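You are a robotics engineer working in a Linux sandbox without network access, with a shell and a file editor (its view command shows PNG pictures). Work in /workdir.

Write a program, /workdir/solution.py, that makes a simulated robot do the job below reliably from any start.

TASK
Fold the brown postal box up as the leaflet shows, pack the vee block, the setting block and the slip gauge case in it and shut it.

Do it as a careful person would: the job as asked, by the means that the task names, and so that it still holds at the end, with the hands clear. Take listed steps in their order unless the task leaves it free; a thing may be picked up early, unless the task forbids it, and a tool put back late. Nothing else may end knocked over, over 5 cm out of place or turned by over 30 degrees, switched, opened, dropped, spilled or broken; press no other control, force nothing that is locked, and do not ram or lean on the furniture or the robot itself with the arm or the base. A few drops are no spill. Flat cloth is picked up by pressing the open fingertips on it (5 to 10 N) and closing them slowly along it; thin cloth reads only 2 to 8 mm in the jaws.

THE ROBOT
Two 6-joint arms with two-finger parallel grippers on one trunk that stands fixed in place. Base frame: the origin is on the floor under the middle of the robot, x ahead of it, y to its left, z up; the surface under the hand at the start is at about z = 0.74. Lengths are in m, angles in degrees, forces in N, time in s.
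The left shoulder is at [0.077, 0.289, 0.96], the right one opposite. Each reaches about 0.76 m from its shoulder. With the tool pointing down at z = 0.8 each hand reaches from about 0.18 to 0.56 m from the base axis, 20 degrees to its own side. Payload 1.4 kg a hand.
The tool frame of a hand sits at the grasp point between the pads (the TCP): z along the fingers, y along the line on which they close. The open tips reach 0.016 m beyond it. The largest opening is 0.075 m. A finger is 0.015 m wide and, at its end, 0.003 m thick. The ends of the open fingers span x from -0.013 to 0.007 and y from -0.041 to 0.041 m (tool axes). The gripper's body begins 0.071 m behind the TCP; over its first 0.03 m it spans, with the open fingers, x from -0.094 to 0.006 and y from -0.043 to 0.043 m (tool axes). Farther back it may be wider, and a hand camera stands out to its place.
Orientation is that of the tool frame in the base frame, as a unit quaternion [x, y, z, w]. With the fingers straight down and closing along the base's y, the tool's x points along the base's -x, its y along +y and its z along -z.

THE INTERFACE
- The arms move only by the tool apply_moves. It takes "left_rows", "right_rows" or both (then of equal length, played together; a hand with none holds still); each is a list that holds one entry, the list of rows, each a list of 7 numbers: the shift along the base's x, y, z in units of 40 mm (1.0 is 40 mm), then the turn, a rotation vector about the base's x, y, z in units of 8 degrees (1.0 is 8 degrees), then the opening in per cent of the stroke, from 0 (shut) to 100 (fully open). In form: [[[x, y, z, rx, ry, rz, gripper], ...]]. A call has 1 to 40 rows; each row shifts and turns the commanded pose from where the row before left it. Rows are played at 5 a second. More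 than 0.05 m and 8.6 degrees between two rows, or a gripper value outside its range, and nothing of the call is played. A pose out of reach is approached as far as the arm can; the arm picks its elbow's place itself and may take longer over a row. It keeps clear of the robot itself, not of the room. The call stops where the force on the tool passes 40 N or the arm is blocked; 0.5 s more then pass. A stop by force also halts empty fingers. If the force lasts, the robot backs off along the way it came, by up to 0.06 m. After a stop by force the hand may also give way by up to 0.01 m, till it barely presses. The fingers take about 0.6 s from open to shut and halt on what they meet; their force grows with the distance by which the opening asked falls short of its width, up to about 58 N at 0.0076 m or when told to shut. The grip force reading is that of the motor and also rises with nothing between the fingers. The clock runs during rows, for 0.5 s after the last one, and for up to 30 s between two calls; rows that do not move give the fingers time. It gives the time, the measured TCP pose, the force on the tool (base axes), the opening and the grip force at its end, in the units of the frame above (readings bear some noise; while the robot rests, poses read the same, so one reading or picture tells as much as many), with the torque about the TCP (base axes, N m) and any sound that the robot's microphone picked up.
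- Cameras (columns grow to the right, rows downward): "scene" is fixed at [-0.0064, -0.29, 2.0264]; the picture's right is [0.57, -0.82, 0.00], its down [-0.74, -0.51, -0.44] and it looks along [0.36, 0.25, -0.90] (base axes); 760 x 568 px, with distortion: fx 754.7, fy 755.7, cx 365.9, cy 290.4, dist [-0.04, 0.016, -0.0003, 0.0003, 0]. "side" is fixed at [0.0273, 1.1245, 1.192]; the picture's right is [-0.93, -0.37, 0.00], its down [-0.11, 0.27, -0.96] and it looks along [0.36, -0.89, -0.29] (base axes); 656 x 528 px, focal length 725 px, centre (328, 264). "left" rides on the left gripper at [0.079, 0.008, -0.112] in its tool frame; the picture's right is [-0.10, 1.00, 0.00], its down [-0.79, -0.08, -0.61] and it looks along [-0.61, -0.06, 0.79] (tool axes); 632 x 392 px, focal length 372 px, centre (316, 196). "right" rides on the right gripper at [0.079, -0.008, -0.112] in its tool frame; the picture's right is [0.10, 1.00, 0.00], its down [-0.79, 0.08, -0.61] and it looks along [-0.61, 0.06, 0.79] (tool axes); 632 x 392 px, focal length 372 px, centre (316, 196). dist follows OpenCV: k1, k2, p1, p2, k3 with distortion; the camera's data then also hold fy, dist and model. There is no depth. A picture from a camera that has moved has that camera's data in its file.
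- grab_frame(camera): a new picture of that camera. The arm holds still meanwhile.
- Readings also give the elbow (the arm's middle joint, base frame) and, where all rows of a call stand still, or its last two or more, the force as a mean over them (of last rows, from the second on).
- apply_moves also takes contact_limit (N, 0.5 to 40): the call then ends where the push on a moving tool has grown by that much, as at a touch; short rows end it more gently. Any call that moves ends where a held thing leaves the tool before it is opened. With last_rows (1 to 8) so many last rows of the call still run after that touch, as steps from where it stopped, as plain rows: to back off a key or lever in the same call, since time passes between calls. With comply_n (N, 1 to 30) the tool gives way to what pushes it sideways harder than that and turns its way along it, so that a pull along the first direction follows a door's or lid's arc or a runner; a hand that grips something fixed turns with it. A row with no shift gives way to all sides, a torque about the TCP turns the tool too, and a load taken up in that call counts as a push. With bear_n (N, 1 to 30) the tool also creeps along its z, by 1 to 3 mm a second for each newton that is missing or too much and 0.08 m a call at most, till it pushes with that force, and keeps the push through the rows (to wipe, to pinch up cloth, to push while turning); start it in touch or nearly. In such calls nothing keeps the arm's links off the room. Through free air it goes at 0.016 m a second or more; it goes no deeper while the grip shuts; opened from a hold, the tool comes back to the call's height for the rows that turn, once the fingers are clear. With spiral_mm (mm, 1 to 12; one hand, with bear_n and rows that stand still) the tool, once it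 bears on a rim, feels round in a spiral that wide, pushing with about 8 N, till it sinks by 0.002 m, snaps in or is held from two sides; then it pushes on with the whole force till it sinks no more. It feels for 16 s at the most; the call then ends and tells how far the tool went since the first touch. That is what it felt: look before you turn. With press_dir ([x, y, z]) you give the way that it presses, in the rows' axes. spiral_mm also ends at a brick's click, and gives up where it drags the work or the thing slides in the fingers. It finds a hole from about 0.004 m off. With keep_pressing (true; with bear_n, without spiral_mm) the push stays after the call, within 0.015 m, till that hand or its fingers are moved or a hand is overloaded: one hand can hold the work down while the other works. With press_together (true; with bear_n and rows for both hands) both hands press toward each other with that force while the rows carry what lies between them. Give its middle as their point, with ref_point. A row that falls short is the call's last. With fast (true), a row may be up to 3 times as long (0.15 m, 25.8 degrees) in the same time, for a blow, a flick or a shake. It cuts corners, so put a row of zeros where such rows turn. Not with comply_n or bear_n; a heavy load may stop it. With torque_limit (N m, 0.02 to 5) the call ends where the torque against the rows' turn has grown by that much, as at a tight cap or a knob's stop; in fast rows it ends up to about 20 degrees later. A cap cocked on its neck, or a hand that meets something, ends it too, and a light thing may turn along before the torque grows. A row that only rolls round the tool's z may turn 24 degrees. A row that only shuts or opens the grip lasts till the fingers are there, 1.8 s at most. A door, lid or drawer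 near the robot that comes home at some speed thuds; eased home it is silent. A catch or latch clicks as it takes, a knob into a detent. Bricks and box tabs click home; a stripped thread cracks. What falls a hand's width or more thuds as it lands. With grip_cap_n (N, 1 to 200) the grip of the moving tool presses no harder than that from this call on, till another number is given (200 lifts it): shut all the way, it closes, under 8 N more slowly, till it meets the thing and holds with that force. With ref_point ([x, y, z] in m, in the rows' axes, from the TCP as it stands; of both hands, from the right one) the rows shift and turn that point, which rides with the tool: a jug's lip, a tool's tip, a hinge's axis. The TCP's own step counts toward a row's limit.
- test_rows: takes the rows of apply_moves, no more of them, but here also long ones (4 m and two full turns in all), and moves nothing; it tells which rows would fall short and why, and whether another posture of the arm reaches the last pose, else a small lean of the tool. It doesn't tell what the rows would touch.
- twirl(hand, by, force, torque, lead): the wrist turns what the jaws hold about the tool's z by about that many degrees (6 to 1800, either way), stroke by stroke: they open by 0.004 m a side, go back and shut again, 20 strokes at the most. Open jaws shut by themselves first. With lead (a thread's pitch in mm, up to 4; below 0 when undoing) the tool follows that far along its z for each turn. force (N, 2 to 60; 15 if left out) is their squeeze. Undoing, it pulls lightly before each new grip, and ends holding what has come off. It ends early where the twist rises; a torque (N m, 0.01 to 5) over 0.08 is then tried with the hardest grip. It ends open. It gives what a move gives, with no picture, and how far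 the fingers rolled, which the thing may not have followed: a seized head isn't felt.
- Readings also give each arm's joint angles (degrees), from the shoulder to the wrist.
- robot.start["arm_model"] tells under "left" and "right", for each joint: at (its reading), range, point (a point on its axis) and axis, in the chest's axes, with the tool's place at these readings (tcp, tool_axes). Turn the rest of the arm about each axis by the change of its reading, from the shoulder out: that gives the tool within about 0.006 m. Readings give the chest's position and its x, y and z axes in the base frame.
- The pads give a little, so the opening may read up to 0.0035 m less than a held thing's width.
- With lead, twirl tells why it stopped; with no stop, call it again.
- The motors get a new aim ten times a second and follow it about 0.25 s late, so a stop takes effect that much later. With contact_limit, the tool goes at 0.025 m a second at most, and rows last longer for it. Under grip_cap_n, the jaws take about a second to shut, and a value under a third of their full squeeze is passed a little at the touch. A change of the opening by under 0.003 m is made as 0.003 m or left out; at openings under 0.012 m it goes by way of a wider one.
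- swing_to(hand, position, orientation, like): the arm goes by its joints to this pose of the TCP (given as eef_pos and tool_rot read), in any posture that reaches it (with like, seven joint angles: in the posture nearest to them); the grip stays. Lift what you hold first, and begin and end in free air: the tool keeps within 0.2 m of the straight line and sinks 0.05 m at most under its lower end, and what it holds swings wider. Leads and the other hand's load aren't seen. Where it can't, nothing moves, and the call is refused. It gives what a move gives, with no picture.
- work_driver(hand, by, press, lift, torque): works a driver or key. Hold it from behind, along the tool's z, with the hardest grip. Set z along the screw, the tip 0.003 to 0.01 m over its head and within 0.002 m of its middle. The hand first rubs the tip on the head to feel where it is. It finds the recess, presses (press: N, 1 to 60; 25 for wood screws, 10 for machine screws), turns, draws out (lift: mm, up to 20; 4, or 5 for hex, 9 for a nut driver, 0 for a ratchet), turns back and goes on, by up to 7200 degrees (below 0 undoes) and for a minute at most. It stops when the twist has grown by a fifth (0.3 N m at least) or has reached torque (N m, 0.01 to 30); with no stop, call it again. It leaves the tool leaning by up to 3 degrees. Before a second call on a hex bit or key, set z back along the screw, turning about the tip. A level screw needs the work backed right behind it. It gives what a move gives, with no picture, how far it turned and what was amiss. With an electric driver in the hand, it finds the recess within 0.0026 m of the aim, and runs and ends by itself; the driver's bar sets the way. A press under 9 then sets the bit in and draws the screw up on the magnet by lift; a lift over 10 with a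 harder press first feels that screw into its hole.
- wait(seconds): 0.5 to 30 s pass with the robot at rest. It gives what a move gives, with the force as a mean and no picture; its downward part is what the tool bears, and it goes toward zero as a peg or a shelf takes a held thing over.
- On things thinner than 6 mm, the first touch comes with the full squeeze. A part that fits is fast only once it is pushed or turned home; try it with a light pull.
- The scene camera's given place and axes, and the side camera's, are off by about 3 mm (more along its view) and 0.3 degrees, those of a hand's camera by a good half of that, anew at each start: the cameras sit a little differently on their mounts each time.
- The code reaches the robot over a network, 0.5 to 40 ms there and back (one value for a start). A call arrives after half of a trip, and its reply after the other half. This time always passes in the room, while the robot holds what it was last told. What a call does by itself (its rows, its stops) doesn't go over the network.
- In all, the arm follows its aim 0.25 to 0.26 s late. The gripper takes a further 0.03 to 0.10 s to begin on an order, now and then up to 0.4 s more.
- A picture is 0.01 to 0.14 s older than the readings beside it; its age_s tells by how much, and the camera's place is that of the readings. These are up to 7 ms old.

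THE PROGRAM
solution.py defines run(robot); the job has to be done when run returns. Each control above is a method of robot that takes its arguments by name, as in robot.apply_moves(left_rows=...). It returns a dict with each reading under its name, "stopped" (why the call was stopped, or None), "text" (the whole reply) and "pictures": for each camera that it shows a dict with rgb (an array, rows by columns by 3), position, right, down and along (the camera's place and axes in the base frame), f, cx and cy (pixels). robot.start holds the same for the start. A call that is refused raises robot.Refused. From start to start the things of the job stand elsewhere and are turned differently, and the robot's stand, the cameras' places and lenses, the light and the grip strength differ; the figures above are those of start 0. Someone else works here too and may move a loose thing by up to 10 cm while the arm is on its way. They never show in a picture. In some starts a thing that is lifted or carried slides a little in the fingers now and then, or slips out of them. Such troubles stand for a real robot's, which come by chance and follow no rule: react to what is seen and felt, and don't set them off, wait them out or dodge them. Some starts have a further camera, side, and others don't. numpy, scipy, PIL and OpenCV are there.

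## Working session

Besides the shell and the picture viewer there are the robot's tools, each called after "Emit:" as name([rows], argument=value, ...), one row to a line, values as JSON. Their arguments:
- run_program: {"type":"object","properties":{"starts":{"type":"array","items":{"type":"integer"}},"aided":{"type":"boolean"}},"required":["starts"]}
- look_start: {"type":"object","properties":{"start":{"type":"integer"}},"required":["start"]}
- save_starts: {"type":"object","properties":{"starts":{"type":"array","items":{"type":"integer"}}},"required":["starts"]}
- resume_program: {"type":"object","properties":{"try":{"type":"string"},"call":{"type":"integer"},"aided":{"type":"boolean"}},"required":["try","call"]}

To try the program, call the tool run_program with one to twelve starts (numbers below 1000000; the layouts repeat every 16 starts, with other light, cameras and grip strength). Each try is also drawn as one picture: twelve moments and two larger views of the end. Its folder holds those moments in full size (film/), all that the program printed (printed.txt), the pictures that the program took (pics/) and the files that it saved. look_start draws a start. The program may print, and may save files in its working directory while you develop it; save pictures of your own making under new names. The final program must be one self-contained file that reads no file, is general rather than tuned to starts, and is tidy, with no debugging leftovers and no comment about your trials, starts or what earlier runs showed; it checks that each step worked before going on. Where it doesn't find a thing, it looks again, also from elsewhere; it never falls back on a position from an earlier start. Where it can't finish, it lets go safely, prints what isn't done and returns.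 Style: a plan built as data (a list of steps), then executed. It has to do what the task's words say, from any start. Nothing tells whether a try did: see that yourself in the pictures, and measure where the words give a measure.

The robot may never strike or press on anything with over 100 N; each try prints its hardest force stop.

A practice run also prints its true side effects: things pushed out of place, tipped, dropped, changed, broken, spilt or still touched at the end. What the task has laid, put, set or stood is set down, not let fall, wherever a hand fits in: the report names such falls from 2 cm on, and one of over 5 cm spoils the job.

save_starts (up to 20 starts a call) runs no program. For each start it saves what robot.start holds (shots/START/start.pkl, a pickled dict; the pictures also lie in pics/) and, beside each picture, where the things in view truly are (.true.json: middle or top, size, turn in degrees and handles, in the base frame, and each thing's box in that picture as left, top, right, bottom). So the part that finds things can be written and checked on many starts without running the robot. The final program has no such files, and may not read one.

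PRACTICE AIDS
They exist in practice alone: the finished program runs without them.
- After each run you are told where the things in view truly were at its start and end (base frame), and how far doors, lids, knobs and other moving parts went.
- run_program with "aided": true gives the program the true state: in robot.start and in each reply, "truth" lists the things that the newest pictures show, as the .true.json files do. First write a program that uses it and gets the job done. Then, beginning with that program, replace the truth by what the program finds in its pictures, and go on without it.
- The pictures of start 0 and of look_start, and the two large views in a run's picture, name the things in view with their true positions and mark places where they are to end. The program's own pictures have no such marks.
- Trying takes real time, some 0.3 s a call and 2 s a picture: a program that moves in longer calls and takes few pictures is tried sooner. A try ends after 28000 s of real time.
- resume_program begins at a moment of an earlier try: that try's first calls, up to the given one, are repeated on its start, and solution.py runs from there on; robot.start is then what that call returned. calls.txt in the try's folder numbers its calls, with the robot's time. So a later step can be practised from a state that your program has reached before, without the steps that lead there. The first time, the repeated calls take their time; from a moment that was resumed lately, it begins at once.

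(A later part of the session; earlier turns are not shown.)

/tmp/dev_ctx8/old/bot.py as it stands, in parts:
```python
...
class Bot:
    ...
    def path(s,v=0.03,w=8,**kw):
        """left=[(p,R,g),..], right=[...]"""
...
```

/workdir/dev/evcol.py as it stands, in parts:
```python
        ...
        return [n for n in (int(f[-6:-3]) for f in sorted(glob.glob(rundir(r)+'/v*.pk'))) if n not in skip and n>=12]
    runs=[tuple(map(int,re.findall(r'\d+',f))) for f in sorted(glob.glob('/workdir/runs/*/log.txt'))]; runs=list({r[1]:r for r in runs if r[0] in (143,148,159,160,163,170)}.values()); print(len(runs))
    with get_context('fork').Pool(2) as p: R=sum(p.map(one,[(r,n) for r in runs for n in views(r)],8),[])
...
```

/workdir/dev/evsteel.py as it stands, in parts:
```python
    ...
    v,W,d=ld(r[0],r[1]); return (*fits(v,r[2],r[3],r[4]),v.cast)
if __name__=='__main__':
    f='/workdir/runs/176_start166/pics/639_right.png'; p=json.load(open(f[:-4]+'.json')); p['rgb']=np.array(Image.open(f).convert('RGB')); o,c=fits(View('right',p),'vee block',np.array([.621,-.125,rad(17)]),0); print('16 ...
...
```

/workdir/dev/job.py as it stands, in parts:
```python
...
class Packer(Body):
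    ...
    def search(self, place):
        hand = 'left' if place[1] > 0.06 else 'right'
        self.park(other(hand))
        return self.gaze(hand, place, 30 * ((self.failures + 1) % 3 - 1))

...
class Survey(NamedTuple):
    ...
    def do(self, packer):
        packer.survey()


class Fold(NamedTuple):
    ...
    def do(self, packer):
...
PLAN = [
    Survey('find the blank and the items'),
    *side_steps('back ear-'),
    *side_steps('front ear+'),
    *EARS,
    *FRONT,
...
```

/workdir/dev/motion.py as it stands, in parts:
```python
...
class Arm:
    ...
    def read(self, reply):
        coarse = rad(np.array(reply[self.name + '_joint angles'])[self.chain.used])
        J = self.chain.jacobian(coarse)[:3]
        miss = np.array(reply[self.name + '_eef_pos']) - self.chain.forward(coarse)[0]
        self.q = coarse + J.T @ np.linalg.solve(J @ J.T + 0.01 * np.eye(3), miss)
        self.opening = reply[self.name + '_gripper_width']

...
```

View /workdir/v/a.png

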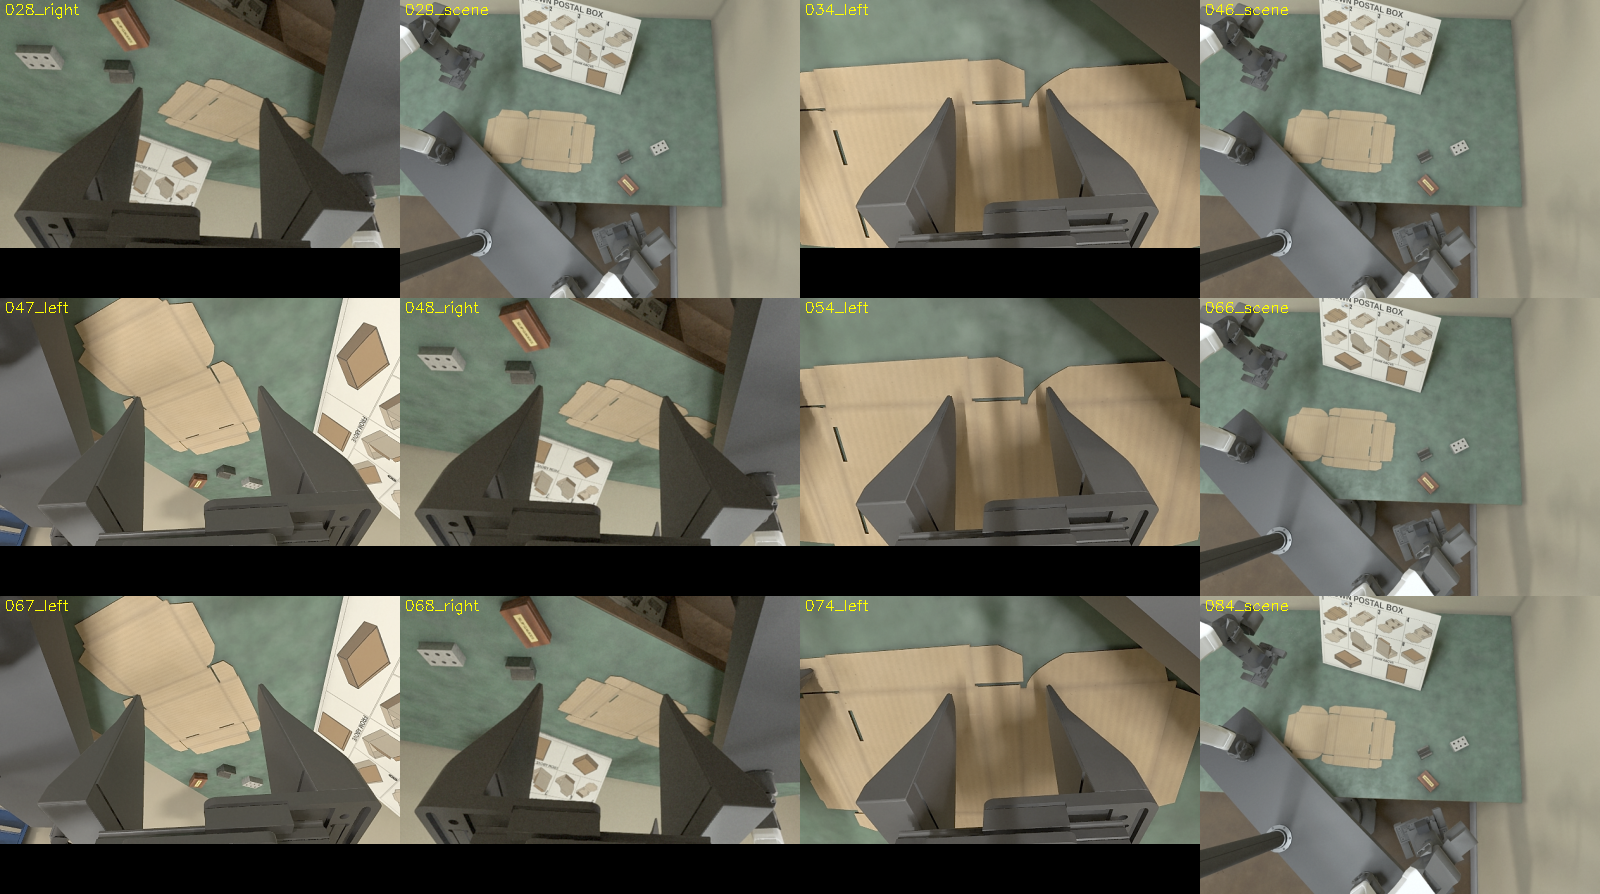

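```bash
cd /workdir && sed -n '/^def flicks/,/^def lifts/p' dev/moves.py | head -60; sed -n '62,78p;98,135p' dev/xp.py | cut -c1-330; cat dev/sol.sh
```

```text
def flicks(name, length, places, leans, now, stages):
    """Push on a panel's edge, towards its crease, and carry it up by friction through stages of
    (angles, distance from the crease, force inwards, force down)."""
    out, along = on_panel(name, {}, 0)[1].T[:2]
    force, height = stages[0][2], on_panel(name, now, length)[0][2]
    under = min(height - 3, 10) if height > 8 else 1.5
    stages = [stage for stage in stages[:-3] if on_panel(name, stage[0], length)[0][2] > height + 5] + stages[-3:]

    def way(place, tilt, camera, lean):
        R = about(out, tilt) @ about(np.cross(UP, out), lean) @ hand_axes(-UP, camera * along)

        def at(angles, s, inward, down=-1.0, above=-under, **how):
            return pose(on_panel(name, angles, s, place, above)[0], R, 60, np.sign(R[:, 1] @ out), push=-inward * out - down * UP, **how)
        if height > 8:
            meet = [at(now, length, 0, 0, pace=0.6), at(now, length, 0.6 * force, 0.25 * force, pace=0.6)]
            near = meet[0].but(shift=12 * out)
        else:
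            near, *meet = (at({}, length + 8, 0, 2, pace=0.5), at({}, length, force, 3, pace=0.6, pause=2), at({}, length, 3, 9, pause=2),
                           at({}, length, force, 3, note='feel'), at({}, length, force, 0))
        clear = at(*stages[-3][:2], 0, 0, -22)
        return 0.4 * abs(tilt) + 0.3 * abs(lean - leans[0]) + 0.05 * abs(place), [
            near.but(shift=45 * UP), near.but(shift=8 * UP, note='settle'), near, *meet,
            *[at(*stage, pace=0.6) for stage in stages[:-1]], at(*stages[-1], above=-1.5, pause=4), clear, clear.but(shift=35 * UP)]
    return variants(way, place=places, tilt=(-20, -12, -6, 0, 6, 12, 20), camera=(-1, 1), lean=leans)


def lifts(ear, angles):
        f0=np.array(s.reply[hand+'_ft_force']); Rb,tb=s.world.box(); loc=lambda k:ints(Rb.T@(k.tip-tb)*1000); a=loc(s.measured(hand))
        try: super().play(hand,way,**o)
        except Trouble as e:
            m=re.search(r'row (\d+)',str(e)); r=min(int(m[1]),len(way))-1 if m else 0
            log('    STOP',hand[0],'rows',len(way),'fast'*('fast' in o),a,'->',loc(s.measured(hand)),'cmd',loc(s.key_at(hand,way[r][0])),'F0',ints(Rb.T@f0),'F',ints(Rb.T@s.reply[hand+'_ft_force']),'q',ints(deg(s.arms[hand].q)),'g%.0f'%(1000*s.arms[hand].opening)); raise
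    def follow(s,hand,keys):
        if not any(d in s.step for d in s.detail): return super().follow(hand,keys)
        for k in keys: super().follow(hand,[k]); FILM and s.view(other(hand)); s.st('   '+ints(relative((k.R,k.tip),s.world.box())[1]*1000),hand)
    def work(s,ways,choice,item=None,outcome=None):
        k=ways()[choice.index][1][1] if choice.index is not None else None
        log('  %s %s%s room %.0f merit %.0f #%s'%(getattr(ways,'func',ways).__qualname__.replace('.<locals>','').replace('Packer.',''),choice.hand,'' if not item else ' '+item,choice.room,choice.merit,choice.index),ints([*s.pose()[:2]*1000,deg(s.pose()[2])]))
        super().work(ways,choice,item,outcome)
        if item and not s.mock and 'by_' in str(ways): s.view('scene'); log('    ',ints(ways.args[:2]) if 'push' in str(ways) else '',ints(s.places[item][:3]*[1000,1000,57.3]),'->',ints(tthing(s.truth,item)*[1000,1000,57.3]) if s.T else '')
        if s.mock and item and 'push' in str(ways):
            t=s.T[item]; t['centre']=list(np.array(t['centre'])+Rz(deg(s.places[item][2])+ways.args[0]+np.random.normal(0,10))[:,0]*ways.args[1]/1000*np.random.uniform(.6,1.1)); t['yaw']+=np.random.normal(0,20); log('    ',ints(ways.args[:2]),ints(np.array(t['centre'])*1000))
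        elif s.mock and item and 'touch' in str(ways):
            t=s.T[item]; c=np.array(t['centre']); c[:2]+=(ways.args[0]-c[:2])*np.random.uniform(.5,1); t['centre']=list(c); t['yaw']+=np.random.normal(0,15); log('    ',ints(c*1000))
        if not s.mock:
            r=super().spot_items(view)
            for n in r:
                if s.places[n][3] and n in s.step: R,t=relative(frame_at(*s.places[n]),s.world.box()); log('    lies at',ints([*t[:2]*1000,deg(unspin(R)[2])]),'v%d'%s.n)
            return r
        s.places.update({n:np.r_[tthing(s.truth,n),CARD*(math.dist(tthing(s.truth,n)[:2],s.pose()[:2])<.07)] for n in ITEMS}); return set(ITEMS)
    def save(s):
        pickle.dump({k:v for k,v in s.__dict__.items() if k not in ('robot','reply','view')},open('state_%02d.pk'%s.index,'wb'))
_attempt=job.attempt
def attempt(b,step):
    W=[s.what for s in PLAN]; i=W.index(step.what) if step.what in W else b.index; b.step,b.index=step.what,i
    log('%d %s  t=%.1f call=%d real=%.0f'%(i,step.what,b.reply['t'],b.robot.count,time.time()-b.t0))
    if not b.attempts[step.what] and step.what in W: b.calls=b.robot.count; b.save()
    _attempt(b,step)
job.attempt=attempt
class Counted:
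    def __init__(s,r): s.r=r; s.count=0; s.start=r.start; s.Refused=r.Refused
    def __getattr__(s,k):
        def f(**a): s.count+=1; return getattr(s.r,k)(**a)
        return f
def go(robot,aided=False,resume=None,last=99,detail=(),plan=None,tries=None):
    plan=[s._replace(tries=tries or s.tries) for s in plan or PLAN]
    if isinstance(resume,list): resume=min(resume,key=lambda r:abs(float(re.search(r'(?m)^%d .* t=(\S+)'%r[1],open('/workdir/runs/%s/log.txt'%r[0]).read())[1])-robot.start['t']))
    if resume:
        S=pickle.load(open('/workdir/shots/15/start.pkl','rb'))
        for k in ('arm_model','chest position'): robot.start.setdefault(k,S[k])
        waited='left_joint angles' not in robot.start
        if waited: robot.start.update(robot.wait(seconds=.5))
    b=X(Counted(robot))
    if resume:
        b.__dict__.update(pickle.load(open('/workdir/runs/%s/state_%02d.pk'%resume,'rb'))); b.__dict__.pop('packed',0); b.world=world(b.world.chains,b.world.x,b.world.P,getattr(b.world,'table',getattr(b,'table',0))); b.t0=time.time(); [setattr(c,'old',0) for c in b.world.chains.values()]; [setattr(a,'unsure',True) for a in b.arm
    b.aided,b.detail,b.mock=aided,detail,type(robot).__name__=='Mock'
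    left=execute(b,plan[b.index:last+1])
    log('LEFT',[s.what for s in left[:1]],'t=%.0f real=%.0f'%(b.reply['t'],time.time()-b.t0)); print('left:',[s.what for s in left[:1]])
    return b
#!/bin/bash
cat > /workdir/solution.py <<F
import sys; sys.path[:0]=['/workdir/dev','/workdir']
from xp import *
$2
def run(robot): go(robot, $1)
F
```

```bash
cd /workdir && dev/sol.sh "last=1, detail=('lift',), tries=3"
```

```text
(no output)
```

Emit:
run_program(starts=[1008,4035], aided=true)

```text
start 1008: the program ran to its end; ended at 153 s after 111 calls; force stops 0; side effects: none; picture: runs/181_start1008/film.png
truly, at the start (base frame, m): brown postal box middle [0.37, 0.101, 0.741], turned 39.0 degrees; vee block middle [0.513, -0.14, 0.752], turned -109.0 degrees; brown postal box inside top [0.369, 0.102, 0.743], turned 39.0 degrees; setting block middle [0.63, -0.214, 0.75], turned -19.0 degrees; slip gauge case middle [0.442, -0.224, 0.751], turned 87.0 degrees; brown postal box left side middle [0.292, 0.038, 0.741], turned to 0.0 degrees (shut 90.0, open 0.0); brown postal box left back ear middle [0.236, 0.108, 0.741], turned to 0.0 degrees (shut 90.0, open 0.0); brown postal box left front ear middle [0.349, -0.034, 0.741], turned to 0.0 degrees (shut 90.0, open 0.0); brown postal box back wall middle [0.314, 0.171, 0.741], turned to -0.0 degrees (shut 90.0, open 0.0); brown postal box front wall middle [0.427, 0.03, 0.741], turned to -0.0 degrees (shut 90.0, open 0.0); brown postal box left lid wing middle [0.188, 0.183, 0.741], turned to 0.0 degrees (shut 90.0, open 0.0); brown postal box wall top middle [0.441, 0.012, 0.741], turned to 0.0 degrees (shut 90.0, open 0.0); brown postal box inner wall middle [0.455, -0.005, 0.741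], turned to 0.0 degrees (shut 90.0, open 0.0); brown postal box lid middle [0.26, 0.238, 0.741], turned to 0.0 degrees (shut 90.0, open 0.0); brown postal box right side middle [0.449, 0.163, 0.741], turned to 0.0 degrees (shut 90.0, open 0.0); brown postal box right back ear middle [0.393, 0.233, 0.741], turned to 0.0 degrees (shut 90.0, open 0.0)
truly, at the end (base frame, m): brown postal box middle [0.372, 0.099, 0.742], turned 38.0 degrees; vee block middle [0.513, -0.14, 0.752], turned -109.0 degrees; brown postal box inside top [0.371, 0.101, 0.743], turned 38.0 degrees; setting block middle [0.63, -0.214, 0.75], turned -19.0 degrees; slip gauge case middle [0.442, -0.224, 0.751], turned 87.0 degrees; brown postal box right lid wing middle [0.332, 0.296, 0.742], turned to -0.0 degrees (shut 90.0, open 0.0); brown postal box lid flap middle [0.212, 0.301, 0.742], turned to -0.0 degrees (shut 90.0, open 0.0); brown postal box lid middle [0.262, 0.238, 0.742], turned to 0.0 degrees (shut 90.0, open 0.0); brown postal box right back ear middle [0.395, 0.232, 0.742], turned to -0.0 degrees (shut 90.0, open 0.0); brown postal box back wall middle [0.315, 0.171, 0.742], turned to -0.1 degrees (shut 90.0, open 0.0); brown postal box left lid wing middle [0.189, 0.183, 0.742], turned to -0.0 degrees (shut 90.0, open 0.0); brown postal box right side middle [0.451, 0.162, 0.742], turned to -0.0 degrees (shut 90.0, open 0.0); brown postal box left front ear middle [0.35, -0.035, 0.742], turned to 0.0 degrees (shut 90.0, open 0.0); brown postal box left back ear middle [0.245, 0.098, 0.761], turned to 66.5 degrees (shut 90.0, open 0.0); box leaflet middle [0.679, 0.275, 0.873], turned -63.0 degrees; brown postal box left side middle [0.293, 0.037, 0.742], turned to -0.0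 degrees (shut 90.0, open 0.0)
truly, parts that move: brown postal box left side turns from 90 (shut) to 0 (open) degrees: 0 at the start, -0.1 to 0 on the way, -0 at the end; brown postal box left back ear turns from 90 (shut) to 0 (open) degrees: 0 at the start, 0 to 128 on the way, 66.5 at the end; brown postal box left front ear turns from 90 (shut) to 0 (open) degrees: 0 at the start, 0 to 0 on the way, 0 at the end; brown postal box back wall turns from 90 (shut) to 0 (open) degrees: -0 at the start, -0.1 to -0 on the way, -0.1 at the end; brown postal box front wall turns from 90 (shut) to 0 (open) degrees: -0 at the start, -0 to -0 on the way, 0 at the end; brown postal box left lid wing turns from 90 (shut) to 0 (open) degrees: 0 at the start, 0 to 0 on the way, -0 at the end; brown postal box wall top turns from 90 (shut) to 0 (open) degrees: 0 at the start, 0 to 0 on the way, -0 at the end; brown postal box inner wall turns from 90 (shut) to 0 (open) degrees: 0 at the start, 0 to 0 on the way, -0 at the end
left: []

start 4035: the program ran to its end; ended at 70 s after 54 calls; force stops 0; side effects: none; picture: runs/181_start4035/film.png
truly, at the start (base frame, m): brown postal box middle [0.397, 0.093, 0.741], turned -73.0 degrees; vee block middle [0.354, -0.113, 0.752], turned 177.0 degrees; brown postal box inside top [0.398, 0.093, 0.743], turned -73.0 degrees; setting block middle [0.438, -0.135, 0.75], turned -26.0 degrees; slip gauge case middle [0.566, -0.158, 0.751], turned -71.0 degrees; brown postal box front wall middle [0.31, 0.066, 0.741], turned to -0.0 degrees (shut 90.0, open 0.0); brown postal box left front ear middle [0.28, 0.162, 0.741], turned to -0.0 degrees (shut 90.0, open 0.0); brown postal box wall top middle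 [0.288, 0.06, 0.741], turned to -0.0 degrees (shut 90.0, open 0.0); brown postal box inner wall middle [0.267, 0.054, 0.741], turned to -0.0 degrees (shut 90.0, open 0.0); brown postal box left side middle [0.368, 0.189, 0.741], turned to 0.0 degrees (shut 90.0, open 0.0); brown postal box right front ear middle [0.338, -0.03, 0.741], turned to 0.0 degrees (shut 90.0, open 0.0); brown postal box right side middle [0.426, -0.004, 0.741], turned to 0.0 degrees (shut 90.0, open 0.0); brown postal box back wall middle [0.484, 0.119, 0.741], turned to -0.0 degrees (shut 90.0, open 0.0); brown postal box left back ear middle [0.454, 0.215, 0.741], turned to 0.0 degrees (shut 90.0, open 0.0); brown postal box right back ear middle [0.512, 0.022, 0.741], turned to 0.0 degrees (shut 90.0, open 0.0); brown postal box lid middle [0.566, 0.143, 0.741], turned to -0.0 degrees (shut 90.0, open 0.0)
truly, at the end (base frame, m): brown postal box middle [0.397, 0.093, 0.742], turned -73.0 degrees; vee block middle [0.354, -0.113, 0.752], turned 177.0 degrees; brown postal box inside top [0.399, 0.093, 0.743], turned -73.0 degrees; setting block middle [0.438, -0.135, 0.75], turned -26.0 degrees; slip gauge case middle [0.566, -0.158, 0.751], turned -71.0 degrees; brown postal box left back ear middle [0.441, 0.211, 0.761], turned to 66.1 degrees (shut 90.0, open 0.0); brown postal box left side middle [0.368, 0.189, 0.742], turned to 0.0 degrees (shut 90.0, open 0.0); brown postal box left front ear middle [0.28, 0.162, 0.742], turned to 0.0 degrees (shut 90.0, open 0.0); brown postal box right front ear middle [0.338, -0.03, 0.742], turned to 0.0 degrees (shut 90.0, open 0.0); brown postal box left lid wing middle [0.541, 0.232, 0.742], turned to -0.0 degrees (shut 90.0, open 0.0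); brown postal box front wall middle [0.31, 0.066, 0.742], turned to 0.0 degrees (shut 90.0, open 0.0); brown postal box back wall middle [0.484, 0.119, 0.742], turned to 0.0 degrees (shut 90.0, open 0.0); brown postal box right side middle [0.426, -0.003, 0.742], turned to 0.0 degrees (shut 90.0, open 0.0); brown postal box wall top middle [0.289, 0.06, 0.742], turned to -0.0 degrees (shut 90.0, open 0.0); brown postal box inner wall middle [0.268, 0.053, 0.742], turned to -0.0 degrees (shut 90.0, open 0.0); brown postal box lid middle [0.566, 0.144, 0.742], turned to 0.0 degrees (shut 90.0, open 0.0)
truly, parts that move: brown postal box front wall turns from 90 (shut) to 0 (open) degrees: -0 at the start, -0 to -0 on the way, 0 at the end; brown postal box left front ear turns from 90 (shut) to 0 (open) degrees: -0 at the start, -0 to -0 on the way, 0 at the end; brown postal box wall top turns from 90 (shut) to 0 (open) degrees: -0 at the start, -0 to -0 on the way, -0 at the end; brown postal box inner wall turns from 90 (shut) to 0 (open) degrees: -0 at the start, -0 to -0 on the way, -0 at the end; brown postal box left side turns from 90 (shut) to 0 (open) degrees: 0 at the start, 0 to 0 on the way, 0 at the end; brown postal box right front ear turns from 90 (shut) to 0 (open) degrees: 0 at the start, 0 to 0 on the way, 0 at the end; brown postal box right side turns from 90 (shut) to 0 (open) degrees: 0 at the start, 0 to 0 on the way, 0 at the end; brown postal box back wall turns from 90 (shut) to 0 (open) degrees: -0 at the start, -0 to -0 on the way, 0 at the end
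left: []
```

```bash
cd /workdir && cp dev/old/run177/solution.py solution.py; cut -c1-130 runs/181_start1008/log.txt | head -70; echo; cut -c1-130 runs/181_start4035/log.txt | head -40
```

```text
0 find the blank and the items  t=0.0 call=0 real=0
    => i11 box(1,1,0) peak 9
1 lift the back ear-  t=30.2 call=25 real=24
  Fold.do.ways left room 22 merit 104 #36 (372,103,39)
   (-100,-95,7) r d(-4,2,-2) F(0,0,1) g0/40 a(0,1,0) box(-3,0,0) 
   (-100,-95,3) r d(-5,1,-4) F(0,0,-19) g0/40 a(-1,1,0) R(-1,0,23) box(-3,0,0) 
   (-96,93,47) l d(-1,4,-3) F(1,0,2) g60/0 a(1,0,0) box(-2,0,0) 
   (-96,93,10) l d(-3,3,-1) F(1,0,2) g60/0 a(1,0,-0) box(-2,0,0) 
   (-96,93,2) l d(-1,1,3) F(-2,-1,-5) g60/0 a(0,0,-0) box(-2,0,0) 
   (-96,85,2) l d(0,-3,2) F(0,-6,-4) g60/3 a(0,0,0) box(-2,-1,0) 
   (-96,85,2) l d(-1,0,0) F(0,-3,-9) g60/0 a(0,0,0) box(-2,-1,0) 
   (-96,85,2) l d(-1,-4,2) F(0,-6,-3) g60/3 a(0,0,1) box(-2,-1,0) 
   (-96,82,2) l d(-2,0,3) F(-1,-7,-2) g60/3 a(0,0,0) box(-2,-1,0) 
   (-96,81,13) l d(12,-48,17) F(-2,-2,-3) g60/0 a(-10,-1,1) box(-2,-1,0) 
   (-96,78,23) l d(10,-40,7) F(0,0,0) g60/0 a(-8,-2,1) box(-2,-1,0) 
   (-96,70,34) l d(11,-28,1) F(0,0,0) g60/0 a(-6,-2,1) box(-2,-1,0) 
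   (-96,57,40) l d(7,-17,-1) F(0,0,1) g60/0 a(-3,-1,1) box(-2,-1,0) 
   (-96,42,39) l d(2,-12,1) F(0,0,1) g60/0 a(-2,-1,1) box(-2,-1,0) 
   (-96,23,36) l d(2,-9,1) F(0,0,1) g60/0 a(-1,0,1) box(-2,-1,0) 
   (-96,75,29) l d(-1,1,0) F(0,0,0) g60/0 a(0,0,0) box(-2,-1,0) 
   (-96,75,64) l d(1,-2,1) F(-1,0,-1) g60/0 a(0,0,-0) box(-2,-1,0) 
   (-100,-95,7) r d(-2,2,-1) F(0,0,0) g0/40 a(0,0,0) box(-3,-1,0) 
   (-100,-95,53) r d(0,2,-0) F(0,0,0) g0/39 a(0,0,0) box(-3,-1,0) 
    => i16 box(1,0,-0) peak 25
1 lift the back ear-  t=72.0 call=54 real=59
  Fold.do.ways left room 22 merit 104 #36 (373,103,39)
   (-100,-95,7) r d(-5,2,-1) F(0,0,0) g0/16 a(0,1,0) box(-3,-1,0) 
   (-100,-95,3) r d(-5,2,-4) F(0,0,-18) g0/15 a(-1,1,0) R(0,0,23) box(-3,-1,0) 
   (-96,93,47) l d(-2,3,-4) F(2,1,3) g60/0 a(1,0,0) box(-2,0,0) 
   (-96,93,10) l d(-3,4,-2) F(1,0,2) g60/0 a(1,0,0) box(-2,0,0) 
   (-96,93,2) l d(0,1,3) F(-2,-1,-5) g60/0 a(0,0,0) box(-2,0,0) 
   (-96,85,2) l d(0,-4,1) F(0,-7,-4) g60/4 a(0,0,0) box(-2,0,-1) 
   (-96,85,2) l d(0,-1,-0) F(0,-3,-9) g60/0 a(1,0,0) box(-2,0,-1) 
   (-96,85,2) l d(0,-4,2) F(0,-7,-4) g60/3 a(0,0,0) box(-2,0,-1) 
   (-96,81,2) l d(0,0,2) F(-1,-7,-1) g60/4 a(0,1,0) box(-2,0,-1) 
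   (-96,81,13) l d(14,-50,19) F(-3,-3,-5) g60/0 a(-10,-1,1) box(-2,0,-1) 
   (-96,77,23) l d(13,-41,9) F(0,-1,-1) g60/0 a(-8,-2,1) box(-2,0,-1) 
   (-96,70,34) l d(11,-28,2) F(0,0,-0) g60/0 a(-6,-2,1) box(-2,0,-1) 
   (-96,57,40) l d(5,-13,-2) F(0,0,1) g60/0 a(-3,-1,1) box(-2,0,-1) 
   (-96,42,39) l d(3,-12,1) F(0,0,1) g60/0 a(-2,0,0) box(-2,0,-1) 
   (-96,23,36) l d(1,-9,2) F(0,0,0) g60/0 a(-2,0,0) box(-2,0,-1) 
   (-96,74,29) l d(-3,2,-1) F(1,0,2) g60/0 a(1,0,0) box(-2,0,-1) 
   (-96,74,64) l d(1,-3,0) F(0,0,-0) g60/0 a(0,0,-0) box(-2,0,-1) 
   (-100,-95,7) r d(-3,3,-2) F(0,0,1) g0/16 a(0,1,-0) box(-3,-1,-1) 
   (-100,-95,53) r d(0,3,-2) F(0,-1,1) g0/15 a(0,0,-0) box(-3,-1,-1) 
    => i20 box(1,-1,-0) peak 25
1 lift the back ear-  t=113.2 call=83 real=94
  Fold.do.ways left room 11 merit 101 #30 (374,103,39)
   (-100,-95,7) r d(-5,0,-3) F(0,0,1) g0/41 a(0,1,0) box(-4,0,-1) 
   (-100,-95,3) r d(-5,1,-4) F(0,0,-18) g0/41 a(0,1,0) R(1,0,24) box(-4,0,-1) 
   (-97,93,47) l d(1,-3,-2) F(0,0,1) g60/0 a(0,0,0) box(-4,2,-0) 
   (-97,93,10) l d(-2,4,-3) F(1,0,3) g60/0 a(1,0,0) box(-4,2,-0) 
   (-97,93,2) l d(2,0,3) F(-2,-1,-6) g60/0 a(0,0,0) box(-4,2,-0) 
   (-97,85,2) l d(0,-3,1) F(0,-6,-4) g60/3 a(0,0,1) box(-3,0,-0) 
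   (-97,85,2) l d(0,0,-0) F(0,-3,-9) g60/0 a(0,0,0) box(-3,0,-0) 
   (-97,85,2) l d(0,-3,1) F(0,-6,-4) g60/3 a(0,0,0) box(-3,0,-0) 
   (-97,82,2) l d(-1,0,2) F(0,-6,-1) g60/4 a(0,0,0) box(-3,0,-0) 
   (-97,81,13) l d(-3,-1,2) F(0,-7,-0) g60/4 a(0,0,0) box(-3,0,-0) be-=15
   (-97,78,23) l d(-2,0,1) F(0,-5,-1) g60/2 a(0,0,0) box(-3,0,-0) be-=27
   (-97,70,34) l d(-2,3,-2) F(1,-4,-1) g60/2 a(1,0,0) box(-3,0,-0) be-=39
   (-97,57,40) l d(2,-7,-1) F(0,-1,-0) g60/0 a(-1,0,0) box(-3,0,-0) be-=76
   (-97,42,39) l d(2,-7,-0) F(0,-1,1) g60/0 a(-1,0,0) box(-3,0,-0) be-=98
   (-97,23,36) l d(0,-6,-1) F(1,0,1) g60/0 a(-1,0,1) box(-3,0,-0) be-=128
   (-97,75,29) l d(1,1,-0) F(0,0,-1) g60/0 a(0,0,0) box(-3,0,-0) be-=66
   (-97,75,64) l d(3,-2,0) F(-1,0,-1) g60/0 a(0,0,-0) box(-3,0,-0) 
   (-100,-95,7) r d(-2,1,-1) F(0,0,0) g0/41 a(0,0,0) box(-4,-2,-1) 
   (-100,-95,53) r d(1,1,1) F(0,0,-0) g0/41 a(0,0,-0) box(-4,-2,-1) 
    => i24 box(0,0,-0) be-=66 peak 24
LEFT [] t=153 real=132

0 find the blank and the items  t=0.0 call=0 real=0
    => i11 box(-1,0,0) peak 11
1 lift the back ear-  t=28.8 call=25 real=23
  Fold.do.ways left room 10 merit 100 #18 (398,93,-73)
   (-30,-55,7) r d(0,-5,-3) F(0,0,0) g0/37 a(-1,0,0) box(0,-1,0) 
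   (-30,-55,3) r d(0,-10,-6) F(0,0,-20) g0/37 a(-2,0,0) R(0,0,24) box(0,-1,0) 
   (-97,93,47) l d(0,-3,-6) F(1,0,2) g60/0 a(-1,1,-0) box(-1,0,0) 
   (-97,93,10) l d(-1,-3,-2) F(0,0,1) g60/0 a(0,0,-0) box(-1,0,0) 
   (-97,93,2) l d(2,1,-0) F(0,0,-2) g60/0 a(0,0,-0) box(-1,0,0) 
   (-97,85,2) l d(1,-6,-1) F(0,-6,-3) g61/3 a(-1,0,0) box(-1,0,0) 
   (-97,85,2) l d(0,-4,-3) F(0,-3,-8) g60/0 a(-1,0,0) box(-1,0,0) 
   (-97,85,2) l d(1,-6,-2) F(0,-6,-2) g61/3 a(-1,0,0) box(-1,0,0) 
   (-97,79,2) l d(1,0,-2) F(0,-7,1) g61/4 a(0,0,-0) box(-1,0,0) 
   (-97,79,13) l d(1,-1,2) F(0,-7,0) g60/3 a(0,0,0) box(-1,0,0) be-=19
   (-97,75,23) l d(1,0,-2) F(0,-6,0) g60/2 a(0,0,0) box(-1,0,0) be-=27
   (-97,68,34) l d(1,1,-2) F(0,-5,-1) g60/2 a(1,0,-0) box(-1,0,0) be-=43
   (-97,55,40) l d(1,4,1) F(0,-3,-1) g60/1 a(1,0,-0) box(-1,0,0) be-=62
   (-97,40,39) l d(1,2,7) F(0,-2,-3) g60/0 a(1,0,-0) box(-1,0,0) be-=84
   (-97,21,36) l d(-2,-9,3) F(0,-1,-2) g60/0 a(-1,1,-0) box(-1,0,0) be-=128
   (-97,72,29) l d(-2,-1,-2) F(0,0,1) g60/0 a(0,0,0) box(-1,0,0) be-=66
   (-97,72,64) l d(-1,1,-1) F(0,0,1) g60/0 a(1,0,-0) box(-1,0,0) 
   (-30,-55,7) r d(-3,-3,-1) F(0,0,0) g0/37 a(0,0,1) box(0,-1,0) 
   (-30,-55,53) r d(-5,-1,-2) F(0,0,0) g0/37 a(0,0,1) box(0,-1,0) 
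    => i16 box(-1,1,0) be-=66 peak 25
LEFT [] t=70 real=57
```

```bash
cd /workdir
cat > dev/stats.py <<'E'
"""per-step attempt statistics over run logs: python3 dev/stats.py FIRST_RUN [word]"""
import sys,glob,re,collections
def attempts(first):
    for f in sorted(glob.glob('/workdir/runs/*/log.txt')):
        run=f.split('/')[-2]
        if int(run[:3])<first: continue
        L=open(f).read().split('\n'); B=[]
        for l in L:
            if re.match(r'\d+ ',l): B.append([l])
            elif B: B[-1].append(l)
        for b,n in zip(B,B[1:]+[None]):
            i=int(b[0].split()[0]); ok=int(n[0].split()[0])>i if n else 'LEFT []' in L[-2]
            m=[re.search(r'(?:Fold|Pack).do.ways (\w+).* room (\S+) merit \S+ #(\w+) \((\S+),(\S+),(\S+)\)',l) for l in b]; m=[x for x in m if x]
            yield dict(run=run,i=i,what=re.sub(r'^\d+ |  t=.*','',b[0]),ok=ok,block=b,hand=m and m[-1][1],room=m and float(m[-1][2]),k=m and m[-1][3],yaw=m and float(m[-1][6]))
if __name__=='__main__':
    C=collections.defaultdict(lambda:[0,0])
    for a in attempts(int(sys.argv[1])): C[a['what']][0]+=not a['ok']; C[a['what']][1]+=1
    print('; '.join('%s %d/%d'%(k,*v) for k,v in C.items() if v[0]))
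E
python3 dev/stats.py 140; python3 - <<'E'
import sys; sys.path.insert(0,'/workdir/dev')
from stats import *
for key in (lambda a:((-20,-12,-6,0,6,12,20)[int(a['k'])//6]),lambda a:(4.5,2,8)[int(a['k'])%3],lambda a:(a['what'][9:],a['hand'][0],int(a['k'])//3%2,round(a['yaw']/30)*30)):
    C=collections.defaultdict(lambda:[0,0])
    for a in attempts(120):
        if a['what'].startswith('lift') and a['k'] and a['k']!='None' and int(a['k'])<42: c=C[key(a)]; c[0]+=not a['ok']; c[1]+=1
    print('; '.join('%s %d/%d'%(k,*v) for k,v in sorted(C.items())))
for a in attempts(120):
    if a['what'].startswith(('lift','haul')) and not a['ok']: print(a['run'],a['what'][:4],a['what'][9:],a['hand'],a['k'],a['yaw'],[re.sub(r'.*=> i\d+ ','',l) for l in a['block'] if '=>' in l][-1:],[l.split(': ',1)[1][:30] for l in a['block'][1:] if l.startswith(a['what'])])
E
```

```text
find the blank and the items 3/56; lift the back ear- 20/72; haul the side- up 2/50; fold the side- over 3/51; haul the side+ up 1/48; fold the side+ over 6/57; crease the side+ 4/53; turn the back ear+ in 9/56; turn the front ear- in 9/58; turn the front ear+ in 2/49; bend its top over 15/63; roll the inner wall over 11/57; turn the wing- in 4/50; turn the wing+ in 1/45; turn the flap in 1/50; crease the wing- 2/47; crease the wing+ 2/46; pack the vee block 48/92; pack the setting block 29/73; pack the slip gauge case 35/78; shut the lid 28/72; square the side- up 2/2; bring the slip gauge case within reach 15/28; ((-14, 14), 5, 14, 0.3, 55) slip gauge case 0 1/1; ((-14, 14), 5, 8, 0, 55) slip gauge case 1 1/1; ((-14, 14), 5, 8, 0.44, 55) slip gauge case 2 1/1; ((-14, 14), 5, 8, 0.44, 45) slip gauge case 3 1/1; stand the slip gauge case 1/1; stand the vee block 1/1; stand the setting block 1/1; 0 setting block 1/1;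 1 setting block 1/1; 2 slip gauge case 3/3; 3 slip gauge case 1/1; 4 vee block 1/1; 5 vee block 1/1; carry1 slip gauge case 4/4; stand1 slip gauge case 2/2; pack1 slip gauge case 2/3; carry2 vee block 1/1; stand2 vee block 1/1; pack2 vee block 2/2; carry3 vee block 3/3; stand3 vee block 1/1; pack3 vee block 1/2; c slip gauge case 1/1
-12 0/2; 0 3/40; 12 0/1; 20 3/5
4.5 6/28; 8 0/20
('back ear-', 'l', 0, -60) 0/9; ('back ear-', 'l', 0, -30) 3/8; ('back ear-', 'l', 0, 30) 3/6; ('back ear-', 'r', 1, 120) 0/1; ('back ear-', 'r', 1, 150) 0/4; ('front ear+', 'l', 0, 120) 0/7; ('front ear+', 'r', 0, -60) 0/3; ('front ear+', 'r', 1, -60) 0/10
120_start8 lift back ear- [] [] [] [] []
122_start10 lift front ear+ [] [] [] ['box(0,1,0) fe+=17 peak 26'] []
129_start7 lift back ear- [] [] [] ['box(-1,0,1) be-=45 peak 25'] []
134_start21 haul side+ up [] [] [] ['box(-1,1,-0) peak 26'] ['the box has been moved']
143_start17 lift back ear- [] [] [] ['box(-2,-3,-0) peak 10'] ['stopped in row 4 (right hand):']
143_start23 lift back ear- [] [] [] ['box(-1,0,1) be-=45 peak 25'] []
143_start24 lift back ear- [] [] [] ['box(1,0,-0) peak 24 | err be-+6'] []
143_start24 lift back ear- [] [] [] ['box(0,0,0) peak 25 | err be-+6'] []
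143_start24 lift back ear- [] [] [] ['box(0,0,-0) peak 25 | err be-+6'] []
148_start31 lift back ear- [] [] [] ['box(-1,0,0) be-=44 peak 25'] []
148_start32 lift back ear- [] [] [] ['box(1,0,0) peak 25'] []
148_start32 lift back ear- [] [] [] ['box(0,-1,-0) peak 24 | err be-+12'] []
148_start32 lift back ear- [] [] [] ['box(0,0,-0) peak 24'] []
159_start21 haul side- up [] [] [] ['box(4,4,0) peak 6'] ['stopped in row 7 (right hand):']
159_start26 lift back ear- [] [] [] ['box(1,0,0) be-=3 peak 25 | err be-+6'] []
159_start26 lift back ear- [] [] [] ['box(0,0,-0) be-=40 peak 24'] []
159_start26 haul side+ up [] [] [] [] ['stopped in row 7 (right hand):']
159_start27 haul side- up [] [] [] ['box(1,0,-0) peak 10'] ['the fingers did not close on t']
160_start24 lift back ear- [] [] [] ['box(1,0,-0) peak 25 | err be-+6'] []
160_start26 lift back ear- [] [] [] ['box(0,0,0) peak 25 | err be-+6'] []
160_start29 lift back ear- [] [] [] ['box(-3,0,2) be-=43 peak 26'] []
163_start48 lift back ear- left 36 39.0 ['box(1,0,0) peak 24'] []
170_start138 lift back ear- left 18 -22.0 ['box(0,0,0) be-=7 peak 25'] []
170_start154 lift back ear- left 18 -22.0 ['box(1,1,0) be-=6 peak 26 | err be-+5'] []
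179_start170 lift back ear- left 18 -22.0 ['box(0,0,0) be-=5 peak 24 | err be-+5'] []
181_start1008 lift back ear- left 36 39.0 ['box(1,0,-0) peak 25'] []
181_start1008 lift back ear- left 36 39.0 ['box(1,-1,-0) peak 25'] []
```

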